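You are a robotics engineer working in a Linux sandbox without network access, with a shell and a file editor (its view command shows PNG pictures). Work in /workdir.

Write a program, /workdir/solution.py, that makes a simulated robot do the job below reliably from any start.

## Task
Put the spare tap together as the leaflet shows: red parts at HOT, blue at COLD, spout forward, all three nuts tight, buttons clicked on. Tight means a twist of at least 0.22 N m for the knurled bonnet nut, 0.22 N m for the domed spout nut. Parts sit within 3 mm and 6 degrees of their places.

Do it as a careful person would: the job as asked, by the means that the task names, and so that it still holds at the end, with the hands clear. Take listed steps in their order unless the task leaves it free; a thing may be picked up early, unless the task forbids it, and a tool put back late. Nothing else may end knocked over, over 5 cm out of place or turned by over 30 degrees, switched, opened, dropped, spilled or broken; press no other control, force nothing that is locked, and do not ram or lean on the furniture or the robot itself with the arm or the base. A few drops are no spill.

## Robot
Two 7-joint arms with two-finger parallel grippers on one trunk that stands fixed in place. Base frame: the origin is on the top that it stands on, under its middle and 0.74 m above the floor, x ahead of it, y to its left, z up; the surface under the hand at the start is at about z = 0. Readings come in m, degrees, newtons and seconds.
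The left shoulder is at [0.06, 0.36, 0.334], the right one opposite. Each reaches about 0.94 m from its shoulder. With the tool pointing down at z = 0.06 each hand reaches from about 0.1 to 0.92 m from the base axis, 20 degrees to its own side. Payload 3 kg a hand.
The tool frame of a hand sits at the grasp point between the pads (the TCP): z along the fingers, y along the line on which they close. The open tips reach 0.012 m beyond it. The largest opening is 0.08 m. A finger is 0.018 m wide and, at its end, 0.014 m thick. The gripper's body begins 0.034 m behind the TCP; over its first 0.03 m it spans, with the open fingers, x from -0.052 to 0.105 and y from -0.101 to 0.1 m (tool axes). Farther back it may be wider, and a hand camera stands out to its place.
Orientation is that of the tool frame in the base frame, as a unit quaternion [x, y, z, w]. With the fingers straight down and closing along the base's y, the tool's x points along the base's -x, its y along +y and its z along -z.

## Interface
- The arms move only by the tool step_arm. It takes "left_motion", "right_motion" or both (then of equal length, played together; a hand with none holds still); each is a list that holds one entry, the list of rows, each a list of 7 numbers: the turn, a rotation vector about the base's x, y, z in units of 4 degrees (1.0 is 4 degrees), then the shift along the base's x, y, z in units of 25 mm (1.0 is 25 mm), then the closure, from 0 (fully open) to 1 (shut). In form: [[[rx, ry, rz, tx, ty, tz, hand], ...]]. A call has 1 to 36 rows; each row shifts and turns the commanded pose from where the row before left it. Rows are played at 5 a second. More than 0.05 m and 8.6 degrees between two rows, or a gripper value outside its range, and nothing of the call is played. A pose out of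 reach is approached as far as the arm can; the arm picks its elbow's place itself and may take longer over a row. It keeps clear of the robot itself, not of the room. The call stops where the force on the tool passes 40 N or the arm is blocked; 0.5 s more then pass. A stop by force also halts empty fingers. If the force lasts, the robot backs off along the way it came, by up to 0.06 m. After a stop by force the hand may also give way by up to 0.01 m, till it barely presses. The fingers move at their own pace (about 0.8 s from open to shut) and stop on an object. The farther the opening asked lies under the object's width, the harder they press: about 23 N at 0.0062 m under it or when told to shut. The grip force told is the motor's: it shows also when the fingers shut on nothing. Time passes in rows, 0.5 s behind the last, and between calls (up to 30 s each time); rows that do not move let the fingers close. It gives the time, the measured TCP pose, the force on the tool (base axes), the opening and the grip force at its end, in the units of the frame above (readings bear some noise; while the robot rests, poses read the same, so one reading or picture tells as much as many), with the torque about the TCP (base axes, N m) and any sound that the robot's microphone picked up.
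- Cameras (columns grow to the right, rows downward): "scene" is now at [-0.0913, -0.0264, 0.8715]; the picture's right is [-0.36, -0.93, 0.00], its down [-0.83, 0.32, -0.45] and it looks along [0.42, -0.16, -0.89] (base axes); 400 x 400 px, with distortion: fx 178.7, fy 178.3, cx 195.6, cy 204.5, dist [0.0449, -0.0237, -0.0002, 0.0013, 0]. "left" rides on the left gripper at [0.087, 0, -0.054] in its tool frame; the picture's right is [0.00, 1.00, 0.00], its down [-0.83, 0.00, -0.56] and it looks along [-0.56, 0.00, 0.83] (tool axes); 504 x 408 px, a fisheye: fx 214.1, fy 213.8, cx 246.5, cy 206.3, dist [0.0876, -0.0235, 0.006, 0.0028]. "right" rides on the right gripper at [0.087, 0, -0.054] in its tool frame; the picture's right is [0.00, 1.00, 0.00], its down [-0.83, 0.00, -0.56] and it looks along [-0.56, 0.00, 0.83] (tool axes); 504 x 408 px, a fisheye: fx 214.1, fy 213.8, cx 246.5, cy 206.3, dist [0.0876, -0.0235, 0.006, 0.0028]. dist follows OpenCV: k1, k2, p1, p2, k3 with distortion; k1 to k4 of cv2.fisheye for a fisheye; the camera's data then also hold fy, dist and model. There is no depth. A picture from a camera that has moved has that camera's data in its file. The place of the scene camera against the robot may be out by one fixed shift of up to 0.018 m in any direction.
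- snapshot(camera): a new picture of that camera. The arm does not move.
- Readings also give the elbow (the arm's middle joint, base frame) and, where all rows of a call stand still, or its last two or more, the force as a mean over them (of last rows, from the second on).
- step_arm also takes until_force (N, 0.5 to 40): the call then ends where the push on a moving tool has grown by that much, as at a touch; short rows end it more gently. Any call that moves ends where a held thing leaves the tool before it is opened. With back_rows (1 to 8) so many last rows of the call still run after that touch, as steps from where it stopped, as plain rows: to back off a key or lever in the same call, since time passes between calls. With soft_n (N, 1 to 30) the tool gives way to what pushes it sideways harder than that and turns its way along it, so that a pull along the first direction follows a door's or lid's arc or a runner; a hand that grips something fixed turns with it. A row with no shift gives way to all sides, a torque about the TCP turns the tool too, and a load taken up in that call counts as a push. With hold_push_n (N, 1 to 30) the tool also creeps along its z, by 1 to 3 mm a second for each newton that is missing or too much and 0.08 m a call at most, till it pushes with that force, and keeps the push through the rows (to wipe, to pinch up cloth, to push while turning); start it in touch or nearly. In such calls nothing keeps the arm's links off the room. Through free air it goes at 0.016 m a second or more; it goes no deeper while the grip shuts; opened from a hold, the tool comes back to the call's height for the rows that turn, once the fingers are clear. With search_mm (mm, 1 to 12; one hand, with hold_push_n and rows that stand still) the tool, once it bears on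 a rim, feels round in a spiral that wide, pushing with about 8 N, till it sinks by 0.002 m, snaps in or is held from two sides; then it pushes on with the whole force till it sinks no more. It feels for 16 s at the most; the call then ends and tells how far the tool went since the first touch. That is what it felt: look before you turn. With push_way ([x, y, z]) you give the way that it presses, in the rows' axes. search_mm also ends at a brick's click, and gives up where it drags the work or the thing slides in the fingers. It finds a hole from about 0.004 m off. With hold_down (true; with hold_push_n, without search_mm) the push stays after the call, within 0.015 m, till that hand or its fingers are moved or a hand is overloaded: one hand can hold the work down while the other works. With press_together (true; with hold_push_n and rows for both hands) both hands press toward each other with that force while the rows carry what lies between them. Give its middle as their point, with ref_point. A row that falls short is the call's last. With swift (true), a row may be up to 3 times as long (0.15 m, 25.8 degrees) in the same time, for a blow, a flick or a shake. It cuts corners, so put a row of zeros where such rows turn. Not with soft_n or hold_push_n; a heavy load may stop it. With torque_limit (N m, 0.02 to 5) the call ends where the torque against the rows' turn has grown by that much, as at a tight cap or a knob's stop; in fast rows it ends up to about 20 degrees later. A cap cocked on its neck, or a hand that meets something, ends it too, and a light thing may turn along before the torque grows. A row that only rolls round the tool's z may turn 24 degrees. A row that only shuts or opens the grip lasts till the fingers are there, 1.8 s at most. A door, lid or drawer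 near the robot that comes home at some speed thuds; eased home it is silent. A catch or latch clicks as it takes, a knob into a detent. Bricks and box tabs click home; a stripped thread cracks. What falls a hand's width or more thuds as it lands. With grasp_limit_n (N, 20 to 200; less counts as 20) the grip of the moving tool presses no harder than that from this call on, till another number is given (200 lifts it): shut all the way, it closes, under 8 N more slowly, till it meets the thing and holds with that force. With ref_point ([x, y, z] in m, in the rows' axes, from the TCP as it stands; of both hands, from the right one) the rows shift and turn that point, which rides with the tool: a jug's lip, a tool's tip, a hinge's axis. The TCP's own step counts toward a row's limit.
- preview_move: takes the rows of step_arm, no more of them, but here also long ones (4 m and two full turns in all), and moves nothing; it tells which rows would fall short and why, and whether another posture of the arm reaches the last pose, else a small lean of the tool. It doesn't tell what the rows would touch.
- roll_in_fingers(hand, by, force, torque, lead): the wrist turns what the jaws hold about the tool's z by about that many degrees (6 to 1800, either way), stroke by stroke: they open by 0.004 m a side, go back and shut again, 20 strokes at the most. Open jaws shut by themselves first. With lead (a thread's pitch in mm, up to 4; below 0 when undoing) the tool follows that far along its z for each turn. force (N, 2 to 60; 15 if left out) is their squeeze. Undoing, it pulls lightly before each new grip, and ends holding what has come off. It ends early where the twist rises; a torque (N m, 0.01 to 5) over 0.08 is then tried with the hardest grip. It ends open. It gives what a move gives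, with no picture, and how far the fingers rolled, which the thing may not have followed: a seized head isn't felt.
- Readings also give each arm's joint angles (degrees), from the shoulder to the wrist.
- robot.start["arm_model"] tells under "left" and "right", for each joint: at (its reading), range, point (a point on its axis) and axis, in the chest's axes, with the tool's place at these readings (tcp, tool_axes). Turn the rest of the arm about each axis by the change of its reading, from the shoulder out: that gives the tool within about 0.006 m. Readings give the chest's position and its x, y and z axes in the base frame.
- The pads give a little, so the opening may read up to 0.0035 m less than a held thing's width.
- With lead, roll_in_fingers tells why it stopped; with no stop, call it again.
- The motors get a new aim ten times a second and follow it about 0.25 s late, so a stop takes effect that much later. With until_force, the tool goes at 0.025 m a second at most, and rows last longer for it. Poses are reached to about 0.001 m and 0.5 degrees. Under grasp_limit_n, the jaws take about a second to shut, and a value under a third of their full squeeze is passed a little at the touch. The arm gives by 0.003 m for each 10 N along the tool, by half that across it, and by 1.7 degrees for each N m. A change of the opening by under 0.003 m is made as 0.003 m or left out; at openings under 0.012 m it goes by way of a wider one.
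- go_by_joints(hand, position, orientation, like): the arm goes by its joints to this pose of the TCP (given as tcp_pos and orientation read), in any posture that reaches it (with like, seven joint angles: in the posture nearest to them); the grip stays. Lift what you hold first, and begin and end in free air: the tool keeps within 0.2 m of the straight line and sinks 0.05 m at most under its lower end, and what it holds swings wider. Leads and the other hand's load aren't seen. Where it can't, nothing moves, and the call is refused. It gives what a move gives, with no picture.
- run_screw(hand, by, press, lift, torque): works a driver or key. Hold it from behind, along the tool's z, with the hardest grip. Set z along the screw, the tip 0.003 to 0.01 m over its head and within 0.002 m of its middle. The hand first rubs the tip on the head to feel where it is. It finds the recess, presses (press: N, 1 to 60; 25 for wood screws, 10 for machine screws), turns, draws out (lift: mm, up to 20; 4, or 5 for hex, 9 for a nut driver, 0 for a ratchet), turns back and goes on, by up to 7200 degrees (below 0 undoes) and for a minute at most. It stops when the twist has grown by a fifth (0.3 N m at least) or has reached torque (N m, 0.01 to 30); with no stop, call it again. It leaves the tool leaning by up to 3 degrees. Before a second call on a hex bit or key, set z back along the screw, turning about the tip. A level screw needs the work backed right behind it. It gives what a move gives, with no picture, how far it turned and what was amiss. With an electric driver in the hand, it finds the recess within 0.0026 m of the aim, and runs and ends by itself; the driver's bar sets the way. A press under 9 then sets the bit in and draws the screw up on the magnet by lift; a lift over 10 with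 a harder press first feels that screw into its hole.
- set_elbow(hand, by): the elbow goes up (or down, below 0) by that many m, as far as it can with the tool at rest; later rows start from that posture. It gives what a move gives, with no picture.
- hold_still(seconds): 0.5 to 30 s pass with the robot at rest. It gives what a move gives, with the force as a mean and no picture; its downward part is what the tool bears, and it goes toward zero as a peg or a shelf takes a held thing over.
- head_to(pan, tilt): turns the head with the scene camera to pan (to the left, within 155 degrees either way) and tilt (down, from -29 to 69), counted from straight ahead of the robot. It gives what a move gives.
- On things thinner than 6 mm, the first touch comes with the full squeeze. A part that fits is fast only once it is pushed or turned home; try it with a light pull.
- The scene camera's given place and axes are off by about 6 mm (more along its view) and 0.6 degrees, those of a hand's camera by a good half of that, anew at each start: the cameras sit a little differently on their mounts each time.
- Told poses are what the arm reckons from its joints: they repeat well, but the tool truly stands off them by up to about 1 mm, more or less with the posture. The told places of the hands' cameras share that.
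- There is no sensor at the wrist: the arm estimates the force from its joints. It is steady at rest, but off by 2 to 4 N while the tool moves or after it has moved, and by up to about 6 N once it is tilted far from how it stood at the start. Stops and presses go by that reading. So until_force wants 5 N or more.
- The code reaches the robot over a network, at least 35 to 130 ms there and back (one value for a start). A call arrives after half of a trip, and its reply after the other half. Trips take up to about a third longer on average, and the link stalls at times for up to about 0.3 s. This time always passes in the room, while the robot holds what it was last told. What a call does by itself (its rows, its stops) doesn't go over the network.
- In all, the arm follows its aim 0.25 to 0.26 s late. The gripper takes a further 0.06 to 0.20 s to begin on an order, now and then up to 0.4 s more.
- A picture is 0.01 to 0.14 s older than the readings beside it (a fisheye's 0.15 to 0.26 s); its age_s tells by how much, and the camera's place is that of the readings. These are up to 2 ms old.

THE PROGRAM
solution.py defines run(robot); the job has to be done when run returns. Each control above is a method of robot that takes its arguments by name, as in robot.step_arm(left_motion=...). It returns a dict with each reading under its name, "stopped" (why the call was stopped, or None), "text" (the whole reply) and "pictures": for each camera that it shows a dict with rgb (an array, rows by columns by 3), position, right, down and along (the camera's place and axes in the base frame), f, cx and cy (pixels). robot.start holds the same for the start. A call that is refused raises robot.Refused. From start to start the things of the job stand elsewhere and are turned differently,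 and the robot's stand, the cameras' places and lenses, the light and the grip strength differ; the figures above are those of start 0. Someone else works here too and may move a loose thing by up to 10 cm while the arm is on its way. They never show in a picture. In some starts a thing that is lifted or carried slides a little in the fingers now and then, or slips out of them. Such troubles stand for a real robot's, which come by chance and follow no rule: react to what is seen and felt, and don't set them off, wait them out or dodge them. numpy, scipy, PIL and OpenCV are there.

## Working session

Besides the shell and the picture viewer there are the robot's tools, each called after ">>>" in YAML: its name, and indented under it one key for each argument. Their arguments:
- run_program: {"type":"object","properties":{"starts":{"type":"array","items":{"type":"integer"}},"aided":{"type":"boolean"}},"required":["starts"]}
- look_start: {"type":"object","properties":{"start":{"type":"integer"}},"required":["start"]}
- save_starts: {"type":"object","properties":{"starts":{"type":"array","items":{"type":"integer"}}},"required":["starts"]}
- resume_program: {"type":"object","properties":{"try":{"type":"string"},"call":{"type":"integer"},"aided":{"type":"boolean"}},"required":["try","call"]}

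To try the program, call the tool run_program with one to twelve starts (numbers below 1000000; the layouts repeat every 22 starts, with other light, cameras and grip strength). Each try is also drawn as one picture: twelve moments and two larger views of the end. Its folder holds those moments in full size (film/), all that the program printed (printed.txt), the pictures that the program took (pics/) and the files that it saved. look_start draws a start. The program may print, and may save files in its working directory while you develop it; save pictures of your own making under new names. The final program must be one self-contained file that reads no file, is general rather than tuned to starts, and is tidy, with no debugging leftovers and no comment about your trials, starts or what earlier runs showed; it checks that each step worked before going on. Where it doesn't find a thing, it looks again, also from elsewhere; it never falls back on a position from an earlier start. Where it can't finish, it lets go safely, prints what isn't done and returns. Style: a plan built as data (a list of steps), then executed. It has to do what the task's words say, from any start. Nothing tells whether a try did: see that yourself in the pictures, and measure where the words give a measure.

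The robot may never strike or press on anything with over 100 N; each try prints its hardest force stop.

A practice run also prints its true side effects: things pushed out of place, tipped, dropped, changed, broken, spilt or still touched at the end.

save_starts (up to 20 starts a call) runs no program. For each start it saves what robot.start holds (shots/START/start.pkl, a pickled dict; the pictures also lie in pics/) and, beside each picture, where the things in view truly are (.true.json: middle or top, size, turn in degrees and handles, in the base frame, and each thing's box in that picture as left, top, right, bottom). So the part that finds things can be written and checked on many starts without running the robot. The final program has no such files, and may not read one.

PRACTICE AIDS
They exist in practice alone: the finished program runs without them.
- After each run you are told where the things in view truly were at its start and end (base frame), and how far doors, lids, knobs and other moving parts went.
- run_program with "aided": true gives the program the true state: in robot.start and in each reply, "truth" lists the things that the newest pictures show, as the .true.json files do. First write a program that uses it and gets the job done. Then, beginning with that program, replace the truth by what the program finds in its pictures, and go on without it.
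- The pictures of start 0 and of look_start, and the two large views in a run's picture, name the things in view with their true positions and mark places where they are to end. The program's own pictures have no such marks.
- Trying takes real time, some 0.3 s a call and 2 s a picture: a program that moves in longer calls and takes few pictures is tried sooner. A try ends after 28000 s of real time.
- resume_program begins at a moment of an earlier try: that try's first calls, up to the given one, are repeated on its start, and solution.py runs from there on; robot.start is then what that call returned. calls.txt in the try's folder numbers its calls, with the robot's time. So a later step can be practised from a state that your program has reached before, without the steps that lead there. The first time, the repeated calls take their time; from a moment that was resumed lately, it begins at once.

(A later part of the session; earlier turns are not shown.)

```bash
cd /workdir; cat src/k_fit.py src/l_plan.py dev/log.py dev/r1.py dev/fake.py dev/build.sh
```

```text
# ---------------------------------------------------------------- fitting the parts

@dataclass(frozen=True)
class Step:
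    """One part onto one port.

    aim is what the camera finds there, as (low, high, radius) in mm, and by which tone. The part's foot
    is led down to the height rests, pushed with so many newtons, and belongs at the height home.
    """
    kind: Kind
    port: str
    aim: tuple
    rests: float
    home: float
    push: float = 6.0
    finish: str = "release"

    @property
    def name(self):
        return f"{self.kind.name} at {self.port.upper() if self.port != 'post' else 'the post'}"


THREAD_PITCH = 1.5 * MM
HOVER = 0.028


class Fitter(Handler):
    """Carries out the steps of the plan."""

    def attitudes(self, step, axis, relief):
        """The held part's orientations on its port that leave the hand room, the best first."""
        arm, options = self.worker, []
        spout = self.bench.tap.R @ turn("z", 180)
        for R in [spout] if step.kind is SPOUT else [turn("z", yaw) for yaw in range(0, 360, 10)]:
            pose = Pose(axis + UP * step.rests, R) @ arm.held.pose.inverse()
            hover = pose + UP * (step.aim[1] * MM + HOVER - step.rests)
            room = relief.body_room(arm, pose)
            if room >= 0.005 and arm.reaches(pose) and arm.reaches(hover):
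                twist = 135 if step.finish == "screw" else arm.twist(arm.pose) / 2
                options.append((2 * ROOM_COST[room] + abs(arm.twist(pose) - twist) / 60 + ramp(arm.spare_reach(hover), 0.02, 0), R))
        return [R for _, R in sorted(options, key=lambda option: option[0])]

    def sight_port(self, view, step, axis):
        """The port's axis as this view shows it."""
        *outline, tone = step.aim
        pose, share = fit_pose([view], Shape.turned([outline]), Pose(axis), [0.001, 0.001] + [FIXED] * 4,
                               (3, 2, 1.5), creases=False, tone=tone, spacing=0.7 * MM)
        return pose.p if share > 0.1 and length(pose.p - axis) < 0.003 else axis

    def hand_over(self, change):
        """Pass the spout to the other hand and back, so that the working hand grips it further round its tube."""
        worker, helper = self.worker, self.helper
        station = Pose((worker.shoulder + helper.shoulder) * (0.5, 0.5, 0) + vec(0.36, 0, 0.27), turn("z", 180))
        for giver, taker, apart in ((worker, helper, 140 + helper.sign * change / 2), (helper, worker, 140 - helper.sign * change / 2)):
            roll = roll_round_tube(giver.held.pose.inverse())
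            spout = station @ Pose(np.zeros(3), turn("x", giver.sign * apart / 2 - roll)) @ TUBE.inverse()
            if giver is worker:
                self.go(giver, spout @ giver.held.pose.inverse(), park=False)
            else:
                giver.move(spout @ giver.held.pose.inverse())
            roll += taker.sign * apart
            grasp = tube_grasp(0.04, roll) if taker is worker else tube_grasp(0.11, roll, 180)
            goal = giver.pose @ giver.held.pose @ grasp
            taker.closure = 0.4
            self.go(taker, goal + goal.R[:, 2] * -0.1, park=False)
            if taker.feel(goal, 8, 5 * MM):
                raise Trouble("the hands met")
            self.close_on(taker, Sighting(SPOUT, grasp.inverse(), 1.0))
            self.let_go(giver)
            giver.set_opening(0.048)
            giver.move(giver.pose + giver.pose.R[:, 2] * -0.1)
            self.check_grip(taker)

    def sight_held(self, arm, view):
        """Bring the held spout's place in the hand up to date."""
        tool = arm.pose
        seen = fit_spout([view], tool @ arm.held.pose, (6, 4, 2.5, 1.5))
        arm.held.pose = tool.inverse() @ seen.pose

    def bring_over(self, step):
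        """Hold the part over its port; gives the port's axis and the part's orientation."""
        arm, bench = self.worker, self.bench
        axis = bench.tap @ (PORTS[step.port] * (1, 1, 0))
        relief = bench.relief(bare_port=step.port)
        for _ in range(3):
            if step.kind is not SPOUT or self.attitudes(step, axis, relief):
                break
            self.hand_over(np.clip(-roll_round_tube(arm.held.pose.inverse()), -100, 100))
        for R in self.attitudes(step, axis, relief)[:6]:
            if self.try_go(arm, Pose(axis + UP * (step.aim[1] * MM + HOVER), R) @ arm.held.pose.inverse(), relief):
                break
        else:
            raise Trouble(f"the hand has no room for the {step.name}")
        self.check_grip(arm)
        view = arm.look()
        if step.kind is SPOUT:
            self.sight_held(arm, view)
        view.blank(arm.pose @ arm.held.pose @ step.kind.shape.skin)
        return self.sight_port(view, step, axis), R

    def lower(self, step, axis, R):
        """Lead the part down onto its place and push it home."""
        arm = self.worker

        def with_foot_at(height):
            return Pose(axis + UP * height, R) @ arm.held.pose.inverse()

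        def foot():
            return (arm.pose @ arm.held.pose).p[2]
        arm.settle(with_foot_at(step.aim[1] * MM + 0.005))
        arm.heard = ""
        beyond = 0.0 if step.finish == "drop" else 0.002 + 0.0003 * step.push
        arm.feel(with_foot_at(step.rests - beyond), step.push, 1.5 * MM)
        if foot() > step.rests + 0.003:
            raise Trouble(f"the {step.name} does not go in")

    def screw(self, step, axis):
        """Run the nut down its thread in strokes of the wrist, and tighten it."""
        arm, grip = self.worker, step.kind.grip
        low = step.home + grip.height + 0.013

        def stroke(to_twist, height, stride, **options):
            start, angle = arm.pose, to_twist - arm.twist(arm.pose)
            count = max(1, int(np.ceil(abs(angle) / stride)))
            shift = vec(*axis[:2], height) - start.p
            return arm.play([Pose(start.p + shift * k / count, turn("z", angle * k / count) @ start.R)
                             for k in range(1, count + 1)], **options)

        def take_hold(height):
            arm.set_opening(grip.width + PLAY)
            stroke(135, height, 22)
            self.close_on(arm, arm.held)
        for _ in range(9):
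            lead = (arm.twist(arm.pose) + 135) / 360 * THREAD_PITCH
            if stroke(-135, arm.pose.p[2] - lead, 15, torque_limit=0.3):
                break
            take_hold(low + THREAD_PITCH * 0.75)
        else:
            raise Trouble(f"the {step.name} does not come tight")
        take_hold(low)
        stroke(15, low, 6, torque_limit=0.6)

    def confirm(self, step, axis, R):
        """Check in a picture that the part sits on its place."""
        view = self.worker.look()
        seen = Sighting(step.kind, Pose(axis + UP * step.home, R), 1.0)
        self.bench.fitted.append(seen)

    def carry_out(self, step):
        arm = self.worker
        self.fetch(step.kind)
        axis, R = self.bring_over(step)
        self.lower(step, axis, R)
        if step.finish == "screw":
            self.screw(step, axis)
        self.let_go(arm)
        arm.move(arm.within_reach(arm.pose + UP * 0.05), 0.012)
        self.confirm(step, axis, R)


# ---------------------------------------------------------------- the plan

VALVE, POST = (52, 61.4, 12.7, yellowness), (70, 103.1, 12.35, yellowness)
POST_END = (99, 103.1, 12.35, yellowness)
STEM = {"hot": (75, 106.6, 4.4, None), "cold": (75, 106.6, 4.4, None)}
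STEM_END = {"hot": (103, 106.6, 4.4, None), "cold": (103, 106.6, 4.4, None)}
SIDES = ("hot", "cold")

PLAN = [
    *(Step(SEAT, side, VALVE, 0.056, 0.036) for side in SIDES),
    Step(RED_CARTRIDGE, "hot", VALVE, 0.048, 0.048),
    Step(BLUE_CARTRIDGE, "cold", VALVE, 0.048, 0.048),
    *(Step(BONNET_NUT, side, STEM[side], 0.056, 0.052, finish="screw") for side in SIDES),
    *(Step(KNOB, side, STEM[side], 0.070, 0.070, push=12) for side in SIDES),
    Step(RED_BUTTON, "hot", STEM_END["hot"], 0.102, 0.102, push=16),
    Step(BLUE_BUTTON, "cold", STEM_END["cold"], 0.102, 0.102, push=16),
    Step(DIVERTER, "post", POST, 0.080, 0.080),
    Step(RING, "post", POST, 0.088, 0.050, finish="drop"),
    Step(SPOUT, "post", POST, 0.058, 0.058),
    Step(RING, "post", POST_END, 0.090, 0.090),
    Step(DOMED_NUT, "post", POST_END, 0.102, 0.098, finish="screw"),
]


import pickle, traceback, time as _time, zlib
np.set_printoptions(precision=1, suppress=True, linewidth=200)
class Spy:
    """dev: logs calls, keeps pictures and truth"""
    def __init__(s, robot):
        s.r = robot; s.start = robot.start; s.Refused = robot.Refused; s.shots = []; s.truth = []; s.tag = ''; s.t = 0; s.f = open('calls.log', 'w'); s.n = 0
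    def __getattr__(s, name):
        def call(**kw):
            r = getattr(s.r, name)(**kw); s.n += 1
            if 'time_s' in r: s.t = r['time_s']
            if r.get('truth'): s.truth = r['truth']
            if name == 'snapshot': s.last = r['pictures'][kw['camera']]; s.truth = r.get('truth') or []
            side = 'left' if 'left_motion' in kw else 'right'
            extra = [l for l in r['text'].split('\n') if l.startswith(('heard', 'stopped')) or 'would fall' in l]
            o = {k: v for k, v in kw.items() if 'motion' not in k}
            if name == 'step_arm':
                m = np.array(kw[side + '_motion'][0]); g = lambda k: np.array(r[f'{side}_{k}'])
                print(s.n, f'{s.t:.0f}', s.tag, side[0], len(m), 'rz%.0f dz%.1f c%.2f' % (m[:, 2].sum() * 4, m[:, 5].sum() * 25, m[-1, 6]), o or '', g('tcp_pos') * 1000, 'F', g('wrist_force'), 'Tz%.2f' % g('wrist_torque')[2], 'op%.1f gf%.0f' % (g('opening') * 1000, g('gripper_force')), [e[:150] for e in extra] or '', file=s.f, flush=True)
            elif name != 'preview_move' or extra: print(s.n, name, o, [e[:200] for e in extra], file=s.f, flush=True)
            return r
        return call
SPY = None
def say(*a):
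    print(f'[{SPY.n} {SPY.t:.0f}s]', *a, flush=True); print('##', *a, file=SPY.f, flush=True)
KEY = dict(zip(KINDS + (SPOUT,), ['rubber valve seat', 'red cart', 'blue cart', 'bonnet', 'acrylic knob', 'red index', 'blue index', 'diverter', 'bearing ring', 'domed', 'swivel spout']))
MID = dict(zip(KINDS + (SPOUT,), [vec(0, 0, z * MM) for z in (6, 30, 30, 8, 16, 5, 5, 17, 4, 13)] + [vec(.08, 0, .036)]))
def err(kind, pose):
    c = pose @ MID[kind]; T = [t for t in SPY.truth if KEY[kind] in t['name']]
    if not T: return 'no truth'
    t = min(T, key=lambda t: length(t['centre'] - c))
    return f"true-est {(t['centre'] - c) * 1000} tilt {t['tilt']}/{angle_between(pose.R[:, 2], UP):.0f}" + (f" yaw {t['yaw']}/{bearing(pose.R[:, 0]) + 90:.0f}" if kind is SPOUT else '')
def hook(cls, name, after=None, before=None):
    old = getattr(cls, name); static = isinstance(cls.__dict__.get(name), staticmethod)
    def new(*a, **k):
        tag = SPY.tag
        if name != 'look': SPY.tag = name
        if before: before(*a, **k)
        try: r = old(*a, **k)
        finally: SPY.tag = tag
        if after: after(r, *a, **k)
        return r
    setattr(cls, name, staticmethod(new) if static else new)
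def _look(v, arm):
    c = dict(SPY.last); c['rgb'] = cv2.imencode('.png', c['rgb'])[1]
    c.update(p=arm.pose.p, R=arm.pose.R, opening=arm.opening, cor=arm.correction, gain=arm.gain, side=arm.side, tag=SPY.tag, n=SPY.n, truth=SPY.truth, step=getattr(SPY, 'step', None),
             held=arm.held and (arm.held.kind.name, arm.held.pose.p, arm.held.pose.R))
    with open('shots.pkl', 'ab') as f: pickle.dump(c, f)
    if arm.held: say('   held', err(arm.held.kind, arm.pose @ arm.held.pose), 'op%.1f' % (arm.opening * 1000))
hook(Arm, 'look', _look)
def _survey(r, s):
    say('tap', s.bench.tap.p * 1000, round(bearing(s.bench.tap.R[:, 0]), 2), [(a.correction * 1000) for a in s.arms])
    say(' '.join(f'{x.kind.name}:{x.score:.2f}({x.pose.p[0]*1000:.0f},{x.pose.p[1]*1000:.0f})' for x in s.bench.loose))
hook(Scout, 'survey', _survey)
hook(Scout, 'scan', before=lambda s, p, *a: say('  scan', p * 1000))
hook(Scout, 'sweep'); hook(Scout, 'round_the_tap')
hook(Handler, 'look_closely', lambda r, s, arm, seen: say('  close', seen.kind.name, seen.pose.p[:2] * 1000, arm.side, 'lean%.0f' % angle_between(-arm.pose.R[:, 2], UP), r and f'{r.score:.2f} moved {(r.pose.p - seen.pose.p)[:2] * 1000} ' + err(r.kind, r.pose)))
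hook(Handler, 'take', lambda r, s, *a: r and (r[0].look(), None))
hook(Handler, 'set_aside', lambda r, s, arm: say('  set aside', s.bench.loose[-1].kind.name, s.bench.loose[-1].pose.p * 1000))
hook(Fitter, 'hand_over', before=lambda s, c: say('  hand over', c))
hook(Fitter, 'sight_held', lambda r, s, arm, v: say('   refit', err(arm.held.kind, arm.pose @ arm.held.pose)))
hook(Fitter, 'sight_port', lambda r, s, v, step, axis: say('  port', (r - axis)[:2] * 1000))
hook(Fitter, 'bring_over'); hook(Fitter, 'screw')
hook(Fitter, 'lower', lambda r, s, step, *a: say('  foot %.1f' % ((s.worker.pose @ s.worker.held.pose).p[2] * 1000 - step.rests * 1000), s.worker.force, s.worker.heard))
hook(Fitter, 'confirm', lambda r, s, step, axis, R: say('  done', err(step.kind, Pose(axis + UP * step.home, R))))
def _step(s, step):
    SPY.step = PLAN.index(step); say('STEP', SPY.step, step.name)
    b = s.bench; N = lambda L: [(x.kind.name, x.pose.p, x.pose.R, x.score) for x in L]
    pickle.dump(dict(n=SPY.n, tap=(b.tap.p, b.tap.R), fixtures=b.fixtures.astype(np.float16), clutter=b.clutter.astype(np.float16), loose=N(b.loose), fitted=N(b.fitted), cor=[a.correction for a in s.arms], gain=[a.gain for a in s.arms], closure=[a.closure for a in s.arms], worker=s.arms.index(s.worker)), open(f'state{SPY.step}.pkl', 'wb'))
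hook(Fitter, 'carry_out', before=_step)
def run(robot):
    global SPY
    SPY = Spy(robot); f = Fitter(SPY)
    try:
        f.survey()
        for step in PLAN: f.carry_out(step)
    except Exception:
        say(traceback.format_exc()[-700:])
from data import *
import lib
class Fake:
    def __init__(s,start):
        s.start=start; s.st=dict(start); s.n=0; s.rows=0
    def preview_move(s,**k): return {'text':''}
    def step_arm(s,**k):
        s.n+=1
        for side in('left','right'):
            if side+'_motion' in k:
                p=np.array(s.st[side+'_tcp_pos']); R=Rotation.from_quat(s.st[side+'_orientation'])
                for r in k[side+'_motion'][0]:
                    assert length(r[3:6])*0.025<0.0501 and (length(r[:3])*4<8.6 or length(r[:2])<0.05),r
                    p=p+np.array(r[3:6])*0.025; R=Rotation.from_rotvec(np.array(r[:3])*4,degrees=True)*R; s.rows+=1
                s.st[side+'_tcp_pos']=p; s.st[side+'_orientation']=R.as_quat(); s.st[side+'_opening']=0.08*(1-r[6])
        return dict(s.st,stopped='t' if 'torque_limit' in k else None,text='')
class F(Fitter):
    def look_closely(s,arm,seen):
        P=arm.polar(arm.pose); print('   ',arm.side[0],seen.kind.name,(seen.pose.p[:2]*1000).round(),'lean %.0f tw %.0f'%(length(P[3:5]),arm.twist(arm.pose)),end=';'); return seen
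    def look_for(s,k,pose,h=0):
        if k is SPOUT: s.bench.loose.append(Sighting(SPOUT,pose,1))
    def scan(s,p,h=0):
        print(' scan',[s.peek(p,h+120*k) is not None for k in range(3)],end='')
    def sight_held(s,*a): pass
    def sight_port(s,v,st,axis): return axis
    def hand_over(s,c): print(' handover',round(c),end=''); super().hand_over(c)
    @staticmethod
    def check_grip(a): pass
class V0:
    def blank(s,p): pass
Arm.look=lambda s:V0()
D=load()
for s in map(int,sys.argv[1:]):
    V,tap,T,C=scene(s,D); f=F(Fake(pickle.load(open(f'shots/{s}/start.pkl','rb')))); f.helper,f.worker=f.arms; t0=time.time()
    f.sweep(); W=[v for v in V if v.tag in('survey','calib')]
    f.bench=Bench(tap,f.arms,W); print(len(f.round_the_tap(f.helper)),len(f.round_the_tap(f.worker))); f.bench.take_stock(W)
    print('START',s,round(time.time()-t0),' '.join(f'{x.kind.name}:{x.score:.2f}' for x in f.bench.loose))
    for st in PLAN:
        t0=time.time()
        try: f.carry_out(st)
        except Trouble as e: print('TROUBLE',e,end=''); f.worker.held=f.helper.held=None
        print(' %.1fs'%(time.time()-t0))
    print(f.worker.robot.n,f.worker.robot.rows)
#!/bin/bash
# usage: build.sh out extra...
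cd /workdir; out=$1; shift; cat src/[a-y]_*.py "$@" > $out
```

```bash
cd /workdir; cat src/b_view.py src/b_wfit.py
```

```text
# ---------------------------------------------------------------- pictures

CAMERA_MOUNT = Pose(vec(0.087, 0, -0.0534), np.array([[0, -0.8268, -0.5625], [1, 0, 0], [0, -0.5625, 0.8268]]))
FIELD_OF_VIEW = 1.10    # radians from the optical axis


def hand_boxes(opening):
    """The hand as boxes in the tool frame: (low corner, high corner)."""
    gap = opening / 2 / MM
    boxes = [((-23, -103, -70), (23, 103, -34)), ((-32, -103, -108), (32, 103, -60)),
             ((-54, -18, -80), (-28, 18, -42)), ((72, -15, -83), (108, 15, -46)),
             ((28, -6, -100), (75, 6, -66)), ((-47, -47, -215), (47, 47, -108)),
             ((-25, -92, -152), (25, 92, -108))]
    for near, far, low, high, half in ((0, 15, -8, 12, 9.5), (4, 21, -18, -6, 10), (10, 27, -34, -16, 11)):
        boxes.append(((-half, gap + near, low), (half, gap + far, high)))
        boxes.append(((-half, -gap - far, low), (half, -gap - near, high)))
    return np.array(boxes, float) * MM


def box_points(low, high, spacing):
    axes = [np.linspace(a, b, int(np.ceil((b - a) / spacing)) + 1) for a, b in zip(low, high)]
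    grid = np.stack(np.meshgrid(*axes, indexing="ij"), -1)
    skin = np.ones(grid.shape[:3], bool)
    skin[1:-1, 1:-1, 1:-1] = False
    return grid[skin]


def disc(radius):
    return cv2.getStructuringElement(cv2.MORPH_ELLIPSE, (2 * radius + 1,) * 2)


def look_up(image, pixels):
    """Bilinear samples of an image at pixel positions of any shape."""
    flat = np.asarray(pixels, np.float32).reshape(-1, 2)
    count = len(flat)
    flat = np.pad(flat, ((0, -count % 256 + 256), (0, 0))).reshape(-1, 256, 2)
    out = cv2.remap(image, flat, None, cv2.INTER_LINEAR)
    return out.reshape((-1,) + image.shape[2:])[:count].reshape(np.shape(pixels)[:-1] + image.shape[2:])


def edge_grain(rgb, scale):
    """Edges of either polarity as cosine and sine of twice their normal's angle from the rows' direction."""
    tone = np.log(rgb + 20)
    dx, dy = (cv2.Sobel(tone, cv2.CV_32F, *order, scale=0.125 * scale) for order in ((0, 1), (1, 0)))
    strength = (dx * dx + dy * dy).sum(-1) + 0.04 ** 2
    return (dx * dx - dy * dy).sum(-1) / strength, 2 * (dx * dy).sum(-1) / strength


class View:
    """A hand camera's picture with its fisheye lens and its place."""

    def __init__(self, picture, tool_place, opening, correction, gain):
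        axes = np.array([picture[k] for k in ("right", "down", "along")], float).T
        self.tool = Pose(tool_place, axes @ CAMERA_MOUNT.R.T)
        self.told = self.tool @ CAMERA_MOUNT
        self.focus = vec(picture["f"], picture["fy"])
        self.middle = vec(picture["cx"], picture["cy"])
        self.lens = np.append(np.array(picture["dist"], float)[::-1], 1.0)
        self.raw = cv2.GaussianBlur(np.asarray(picture["rgb"], np.float32), (0, 0), 0.6)
        self.balance(gain)
        self.correct(correction)
        self._find_free_pixels(opening)

    def balance(self, gain):
        self.rgb = self.raw * np.asarray(gain, np.float32)

    def correct(self, correction):
        """Apply the camera's offset from its told place, given in its own frame."""
        self.pose = self.told @ Pose(np.zeros(3)).nudged(correction)

    def _pixels(self, q):
        radial = np.hypot(q[..., 0], q[..., 1]) + 1e-12
        theta = np.minimum(np.arctan2(radial, q[..., 2]), 1.5)
        scale = theta * np.polyval(self.lens, theta ** 2) / radial
        return self.middle + self.focus * q[..., :2] * scale[..., None]

    def project(self, points):
        return self._pixels(self.pose.local(points))

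    def _find_free_pixels(self, opening):
        """Free is 1 where the picture shows the room, 0 on the hand and outside the lens."""
        free = np.zeros(self.rgb.shape[:2], np.uint8)
        radius = self.focus[0] * FIELD_OF_VIEW * np.polyval(self.lens, FIELD_OF_VIEW ** 2)
        cv2.circle(free, tuple(int(v) for v in self.middle), int(radius), 1, -1)
        free[:2] = free[-2:] = free[:, :2] = free[:, -2:] = 0
        self.free = free.astype(np.float32)
        boxes = hand_boxes(opening)
        self.blank(self.tool @ np.concatenate([box_points(*box, 3 * MM) for box in (*boxes[:2], *boxes[-6:])]))

    def blank(self, points):
        """Ignore what lies behind these points."""
        cover = np.zeros(self.free.shape, np.uint8)
        u, v = np.rint(self.project(points)).astype(int).T
        inside = (u >= 0) & (u < cover.shape[1]) & (v >= 0) & (v < cover.shape[0])
        cover[v[inside], u[inside]] = 1
        self.free[cv2.erode(cv2.dilate(cover, disc(8)), disc(5)) > 0] = 0

    def colours(self, points):
        """The colours at these points, and whether the picture shows them."""
        pixels = self.project(points)
        return look_up(self.rgb, pixels), look_up(self.free, pixels) > 0.99


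def nearest_views(views, point, count):
    """The views that show this point, the closest first."""
    showing = [view for view in views if view.colours(np.array([point]))[1][0]]
    return sorted(showing, key=lambda view: length(view.pose.p - point))[:count]


class Grid:
    """Cells over a rectangle of the table; rows run along x, columns along y."""

    def __init__(self, low, high, cell):
        self.low, self.cell = np.array(low[:2], float), cell
        self.xy = np.stack(np.meshgrid(np.arange(low[0], high[0], cell), np.arange(low[1], high[1], cell),
                                       indexing="ij"), -1)
        self.shape = self.xy.shape[:2]

    @classmethod
    def around(cls, centre, reach, cell):
        return cls(np.array(centre[:2]) - reach, np.array(centre[:2]) + reach, cell)

    def at_height(self, z):
        return np.dstack([self.xy, np.full(self.shape, z)])

    def cells(self, points):
        """Indices of the cells under these points; the nearest cell for a point outside."""
        index = np.rint((points[..., :2] - self.low) / self.cell).astype(int)
        return index[..., 0].clip(0, self.shape[0] - 1), index[..., 1].clip(0, self.shape[1] - 1)

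    def read(self, image, points):
        return look_up(np.asarray(image, np.float32), ((points[..., :2] - self.low) / self.cell)[..., ::-1])

    def peaks(self, score, apart, least):
        """Local maxima as (score, xy), the best first."""
        top = (score == ndimage.maximum_filter(score, int(apart / self.cell) * 2 + 1)) & (score > least)
        return sorted(((float(score[i, j]), self.xy[i, j]) for i, j in np.argwhere(top)), key=lambda t: -t[0])


def ramp(value, zero, one):
    return np.clip((value - zero) / (one - zero), 0, 1)


def brass(rgb):
    r, g, b = np.moveaxis(rgb, -1, 0) + 10
    return ramp(g / b, 1.25, 2.1) * ramp(g / r, 0.55, 0.68) * ramp(g / r, 1.1, 0.95)


def red(rgb):
    r, g, b = np.moveaxis(rgb, -1, 0) + 6
    return ramp(r / np.maximum(g, b), 1.3, 2.1) * ramp(b / g, 0.55, 0.75)


def blue(rgb):
    r, g, b = np.moveaxis(rgb, -1, 0) + 6
    return ramp(b / r, 1.35, 2.0) * ramp(b / g, 1.15, 1.5)


def yellowness(rgb):
    return (rgb[..., 0] + rgb[..., 1]) / 2 - rgb[..., 2]


def whiteness(rgb):
    return np.log(np.minimum(np.minimum(rgb[..., 0], rgb[..., 1]), rgb[..., 2]) + 20)


def darkness(rgb):
    return -np.log(np.maximum(np.maximum(rgb[..., 0], rgb[..., 1]), rgb[..., 2]) + 20)


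class Layer:
    """One view laid flat on a level plane, with evidence for circles and colours in it."""

    def __init__(self, view, grid, z):
        points = grid.at_height(z)
        self.cell = grid.cell
        self.rgb, shown = view.colours(points)
        self.shown = shown.astype(np.float32)
        sight = view.pose.p - points
        distance = np.linalg.norm(sight, axis=-1)
        self.weight = (np.maximum(sight[..., 2], 0) / distance) ** 3 / distance ** 2
        self.edge = edge_grain(self.rgb, MM / grid.cell)

    def _band(self, inner, outer):
        steps = np.arange(-int(outer / self.cell) - 1, int(outer / self.cell) + 2) * self.cell
        x, y = np.meshgrid(steps, steps, indexing="ij")
        radius = np.hypot(x, y)
        band = ramp(radius, inner - self.cell / 2, inner + self.cell / 2) * ramp(radius, outer + self.cell / 2, outer - self.cell / 2)
        return (band / band.sum()).astype(np.float32), np.arctan2(y, x)

    def mean(self, image, inner, outer):
        return cv2.filter2D(np.asarray(image, np.float32), -1, self._band(inner, outer)[0])

    def circle(self, radius):
        """How much of a circle of this radius about each cell is drawn by edges."""
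        band, angle = self._band(radius - 0.7 * MM, radius + 0.7 * MM)
        return sum(cv2.filter2D(part, -1, (band * wave(2 * angle)).astype(np.float32))
                   for part, wave in zip(self.edge, (np.cos, np.sin)))


# ---------------------------------------------------------------- shapes and their outlines

def spokes(axis, radius, spacing):
    """Unit vectors round an axis, about one spacing apart at this radius."""
    u = unit(np.cross(axis, vec(0.3, 0.5, 0.8)))
    angles = np.linspace(0, 2 * np.pi, max(8, int(2 * np.pi * radius / spacing)), endpoint=False)
    return np.outer(np.cos(angles), u) + np.outer(np.sin(angles), np.cross(axis, u))


def midpoints(span, spacing):
    count = max(1, round(span / spacing))
    return (np.arange(count) + 0.5) / count


class Shape:
    """A rigid thing made of round pieces, each (one end, other end, radius), with rims of holes."""

    def __init__(self, pieces, holes=()):
        self.pieces = [(vec(*a) * MM, vec(*b) * MM, r * MM) for a, b, r in pieces]
        self.holes = [(vec(*centre) * MM, r * MM) for centre, r in holes]
        self.skin, self.normals, self.owner = self._surface(2.5 * MM)

    @classmethod
    def turned(cls, steps, holes=()):
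        """A part turned about z: steps are (low, high, radius) and holes (height, radius), in mm."""
        return cls([((0, 0, low), (0, 0, high), r) for low, high, r in steps], [((0, 0, z), r) for z, r in holes])

    def _surface(self, spacing):
        """Points on the outer surface, with their normals and the piece that each lies on."""
        points, normals, owner = [], [], []
        for index, (a, b, radius) in enumerate(self.pieces):
            axis = unit(b - a)
            bands = [(a + t * (b - a), radius, None) for t in midpoints(length(b - a), spacing)]
            for end, outward in ((a, -axis), (b, axis)):
                bore = max([r for centre, r in self.holes if length(centre - end) < MM], default=0.0)
                bands += [(end, bore + t * (radius - bore), outward) for t in midpoints(radius - bore, spacing)]
            for centre, r, outward in bands:
                radial = spokes(axis, r, spacing)
                points.append(centre + r * radial)
                normals.append(radial if outward is None else np.tile(outward, (len(radial), 1)))
                owner.append(np.full(len(radial), index))
        points, normals, owner = map(np.concatenate, (points, normals, owner))
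        outer = self.distance(points + 0.5 * MM * normals) > 0
        return points[outer], normals[outer], owner[outer]

    def distance(self, points):
        """Of points from the shape, with its holes filled; below 0 inside."""
        nearest = np.inf
        for a, b, radius in self.pieces:
            axis = unit(b - a)
            along = (points - a) @ axis
            across = np.linalg.norm(points - a - along[..., None] * axis, axis=-1)
            nearest = np.minimum(nearest, np.maximum(across - radius, np.maximum(-along, along - length(b - a))))
        return nearest

    def hides(self, eye, points, grow=-0.3 * MM, beyond=1.0):
        """Whether the line of sight from the eye to each point passes through the shape."""
        hidden = np.zeros(len(points), bool)
        sight = points - eye
        for a, b, radius in self.pieces:
            axis = unit(b - a)
            along, start = sight @ axis + 1e-12, (eye - a) @ axis
            across, offset = sight - np.outer(along, axis), eye - a - start * axis
            square = (across * across).sum(1) + 1e-12
            middle = -(across @ offset) / square
            spread = middle ** 2 - (offset @ offset - (radius + grow) ** 2) / square
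            half = np.sqrt(np.maximum(spread, 0))
            ends = np.sort([(-grow - start) / along, (length(b - a) + grow - start) / along], axis=0)
            hidden |= (spread > 0) & (np.maximum(middle - half, ends[0]) < np.minimum(np.minimum(middle + half, ends[1]), beyond))
        return hidden

    def outline(self, eye, spacing=1.5 * MM, creases=True):
        """Visible edge points as seen from the eye (own frame), with their outward normals."""
        points, normals, is_hole = [], [], []

        def rim(centre, axis, radius, outward, hole):
            radial = spokes(axis, radius, spacing)
            normal = unit(np.cross(np.cross(axis, radial), centre + radius * radial - eye))
            points.append(centre + radius * radial)
            normals.append(normal * np.sign((normal * (-radial if hole else radial + outward)).sum(1, keepdims=True)))
            is_hole.append(np.full(len(radial), hole))

        for a, b, radius in self.pieces:
            axis = unit(b - a)
            rim(a, axis, radius, -axis, False)
            rim(b, axis, radius, axis, False)
            toward = eye - a - (eye - a) @ axis * axis
            if length(toward) > 1.2 * radius:
                cosine = radius / length(toward)
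                steps = np.linspace(0, 1, int(length(b - a) / spacing) + 2)[1:-1, None]
                for side in (1, -1):
                    normal = cosine * unit(toward) + side * np.sqrt(1 - cosine ** 2) * np.cross(axis, unit(toward))
                    points.append(a + steps * (b - a) + radius * normal)
                    normals.append(np.tile(normal, (len(steps), 1)))
                    is_hole.append(np.zeros(len(steps), bool))
        for centre, radius in self.holes:
            rim(centre, UP, radius, 0, True)
        points, normals, is_hole = map(np.concatenate, (points, normals, is_hole))
        through = is_hole & (len(self.holes) == 2)
        for centre, radius in self.holes:
            crossing = eye + (points - eye) * ((centre[2] - eye[2]) / (points[:, 2:] - eye[2] + 1e-12))
            through &= np.linalg.norm(crossing[:, :2], axis=1) < radius + 0.01 * MM
        keep = through | ~self.hides(eye, points)
        if not creases:
            keep &= is_hole | ~self.hides(eye, points + 0.6 * MM * normals, 0, 9.0)
        return points[keep], normals[keep]


@dataclass
class Edges:
    """Outline points of a shape and where one view shows edges for them."""
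    view: View
    points: np.ndarray
    normals: np.ndarray
    found: np.ndarray
    weights: np.ndarray

    def misses(self, pose):
        """Distances in pixels between the outline at this pose and the edges."""
        return ((self.view.project(pose @ self.points) - self.found) * self.normals).sum(1)


def drawn_outline(view, shape, pose, spacing, creases):
    """A shape's visible outline: its points, their pixels and their outward normals in the picture."""
    eye = pose.local(view.pose.p)
    points, outward = shape.outline(eye, spacing, creases)
    pixels = view.project(pose @ points)
    along = np.cross(outward, unit(points - eye))
    normals = unit(view.project(pose @ (points + 0.2 * MM * along)) - pixels)[:, ::-1] * (1, -1)
    normals *= np.sign(((view.project(pose @ (points + 0.2 * MM * outward)) - pixels) * normals).sum(1))[:, None]
    return points, pixels, normals


def find_edges(view, shape, pose, reach, creases=True, spacing=1.5 * MM, tone=None):
    """The strongest edge within reach (pixels) across each visible outline point."""
    points, pixels, normals = drawn_outline(view, shape, pose, spacing, creases)
    tangents = normals[:, ::-1] * (1, -1)
    offsets = np.arange(-reach - 1, reach + 1.01, 0.5)
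    line = pixels[:, None] + offsets[:, None] * normals[:, None]
    shown = look_up(view.free, line).min(1) > 0.99
    profile = sum(look_up(view.rgb, line + side * tangents[:, None]) for side in (-1, 0, 1)) / 3
    if tone is None:
        slope = np.linalg.norm(profile[:, 2:] - profile[:, :-2], axis=-1)
    else:
        slope = np.maximum(tone(profile[:, :-2]) - tone(profile[:, 2:]), 0)
    offsets = offsets[1:-1]
    peak = (slope * np.exp(-0.5 * (offsets / reach) ** 2))[:, 1:-1].argmax(1) + 1
    before, top, after = (slope[np.arange(len(peak)), peak + k] for k in (-1, 0, 1))
    shift = offsets[peak] + 0.5 * np.clip(0.5 * (after - before) / np.maximum(2 * top - before - after, 1e-3), -1, 1)
    weights = top / (top + 12) * (top >= np.maximum(before, after))
    return Edges(view, *(a[shown] for a in (points, normals, pixels + shift[:, None] * normals, weights)))


def silhouette(views, shape, pose, tone, contrast, shifts=((0, 0, 0),)):
    """The share of a shape's silhouette along which the tone falls off, for each shift of the pose."""
    total, count = 0.0, 8.0
    for view in views:
        points, _, normals = drawn_outline(view, shape, pose, 2 * MM, False)
        pixels = view.project(pose @ points + np.asarray(shifts)[:, None])
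        inside, outside = (tone(look_up(view.rgb, pixels + side * normals)) for side in (-1.5, 1.5))
        shown = look_up(view.free, pixels + 1.5 * normals) > 0.99
        total = total + (shown * np.clip((inside - outside) / contrast, -0.3, 1)).sum(1)
        count = count + shown.sum(1)
    return total / count


def robust_fit(misses, weights, spread, tolerance):
    """Parameters, each expected within its spread of zero, that make the misses small."""
    spread = np.asarray(spread, float)
    x = np.zeros(len(spread))
    base = misses(x)
    slopes = np.stack([(misses(spread * unit_step * 0.01) - base) / 0.01 for unit_step in np.eye(len(spread))], 1)
    for _ in range(8):
        trust = weights / (1 + ((base + slopes @ x) / tolerance) ** 2) / tolerance ** 2
        x = -np.linalg.solve(slopes.T @ (slopes * trust[:, None]) + np.eye(len(x)), slopes.T @ (trust * base))
    return x * spread


def fit_pose(views, shape, pose, spread, reaches=(4, 2.5, 1.5, 1.5), **options):
    """Draw the shape's outline onto the edges of the views; gives the pose and the share that fits."""
    for reach in reaches:
        edges = [find_edges(view, shape, pose, reach, **options) for view in views]
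        weights = np.concatenate([e.weights for e in edges])
        if len(weights) < 12:
            return pose, 0.0

        def misses(change):
            return np.concatenate([e.misses(pose.nudged(change)) for e in edges])
        change = robust_fit(misses, weights, spread, reach / 3)
        share = float(np.mean(weights * (np.abs(misses(change)) < 0.8)))
        pose = pose.nudged(change)
    return pose, share
```

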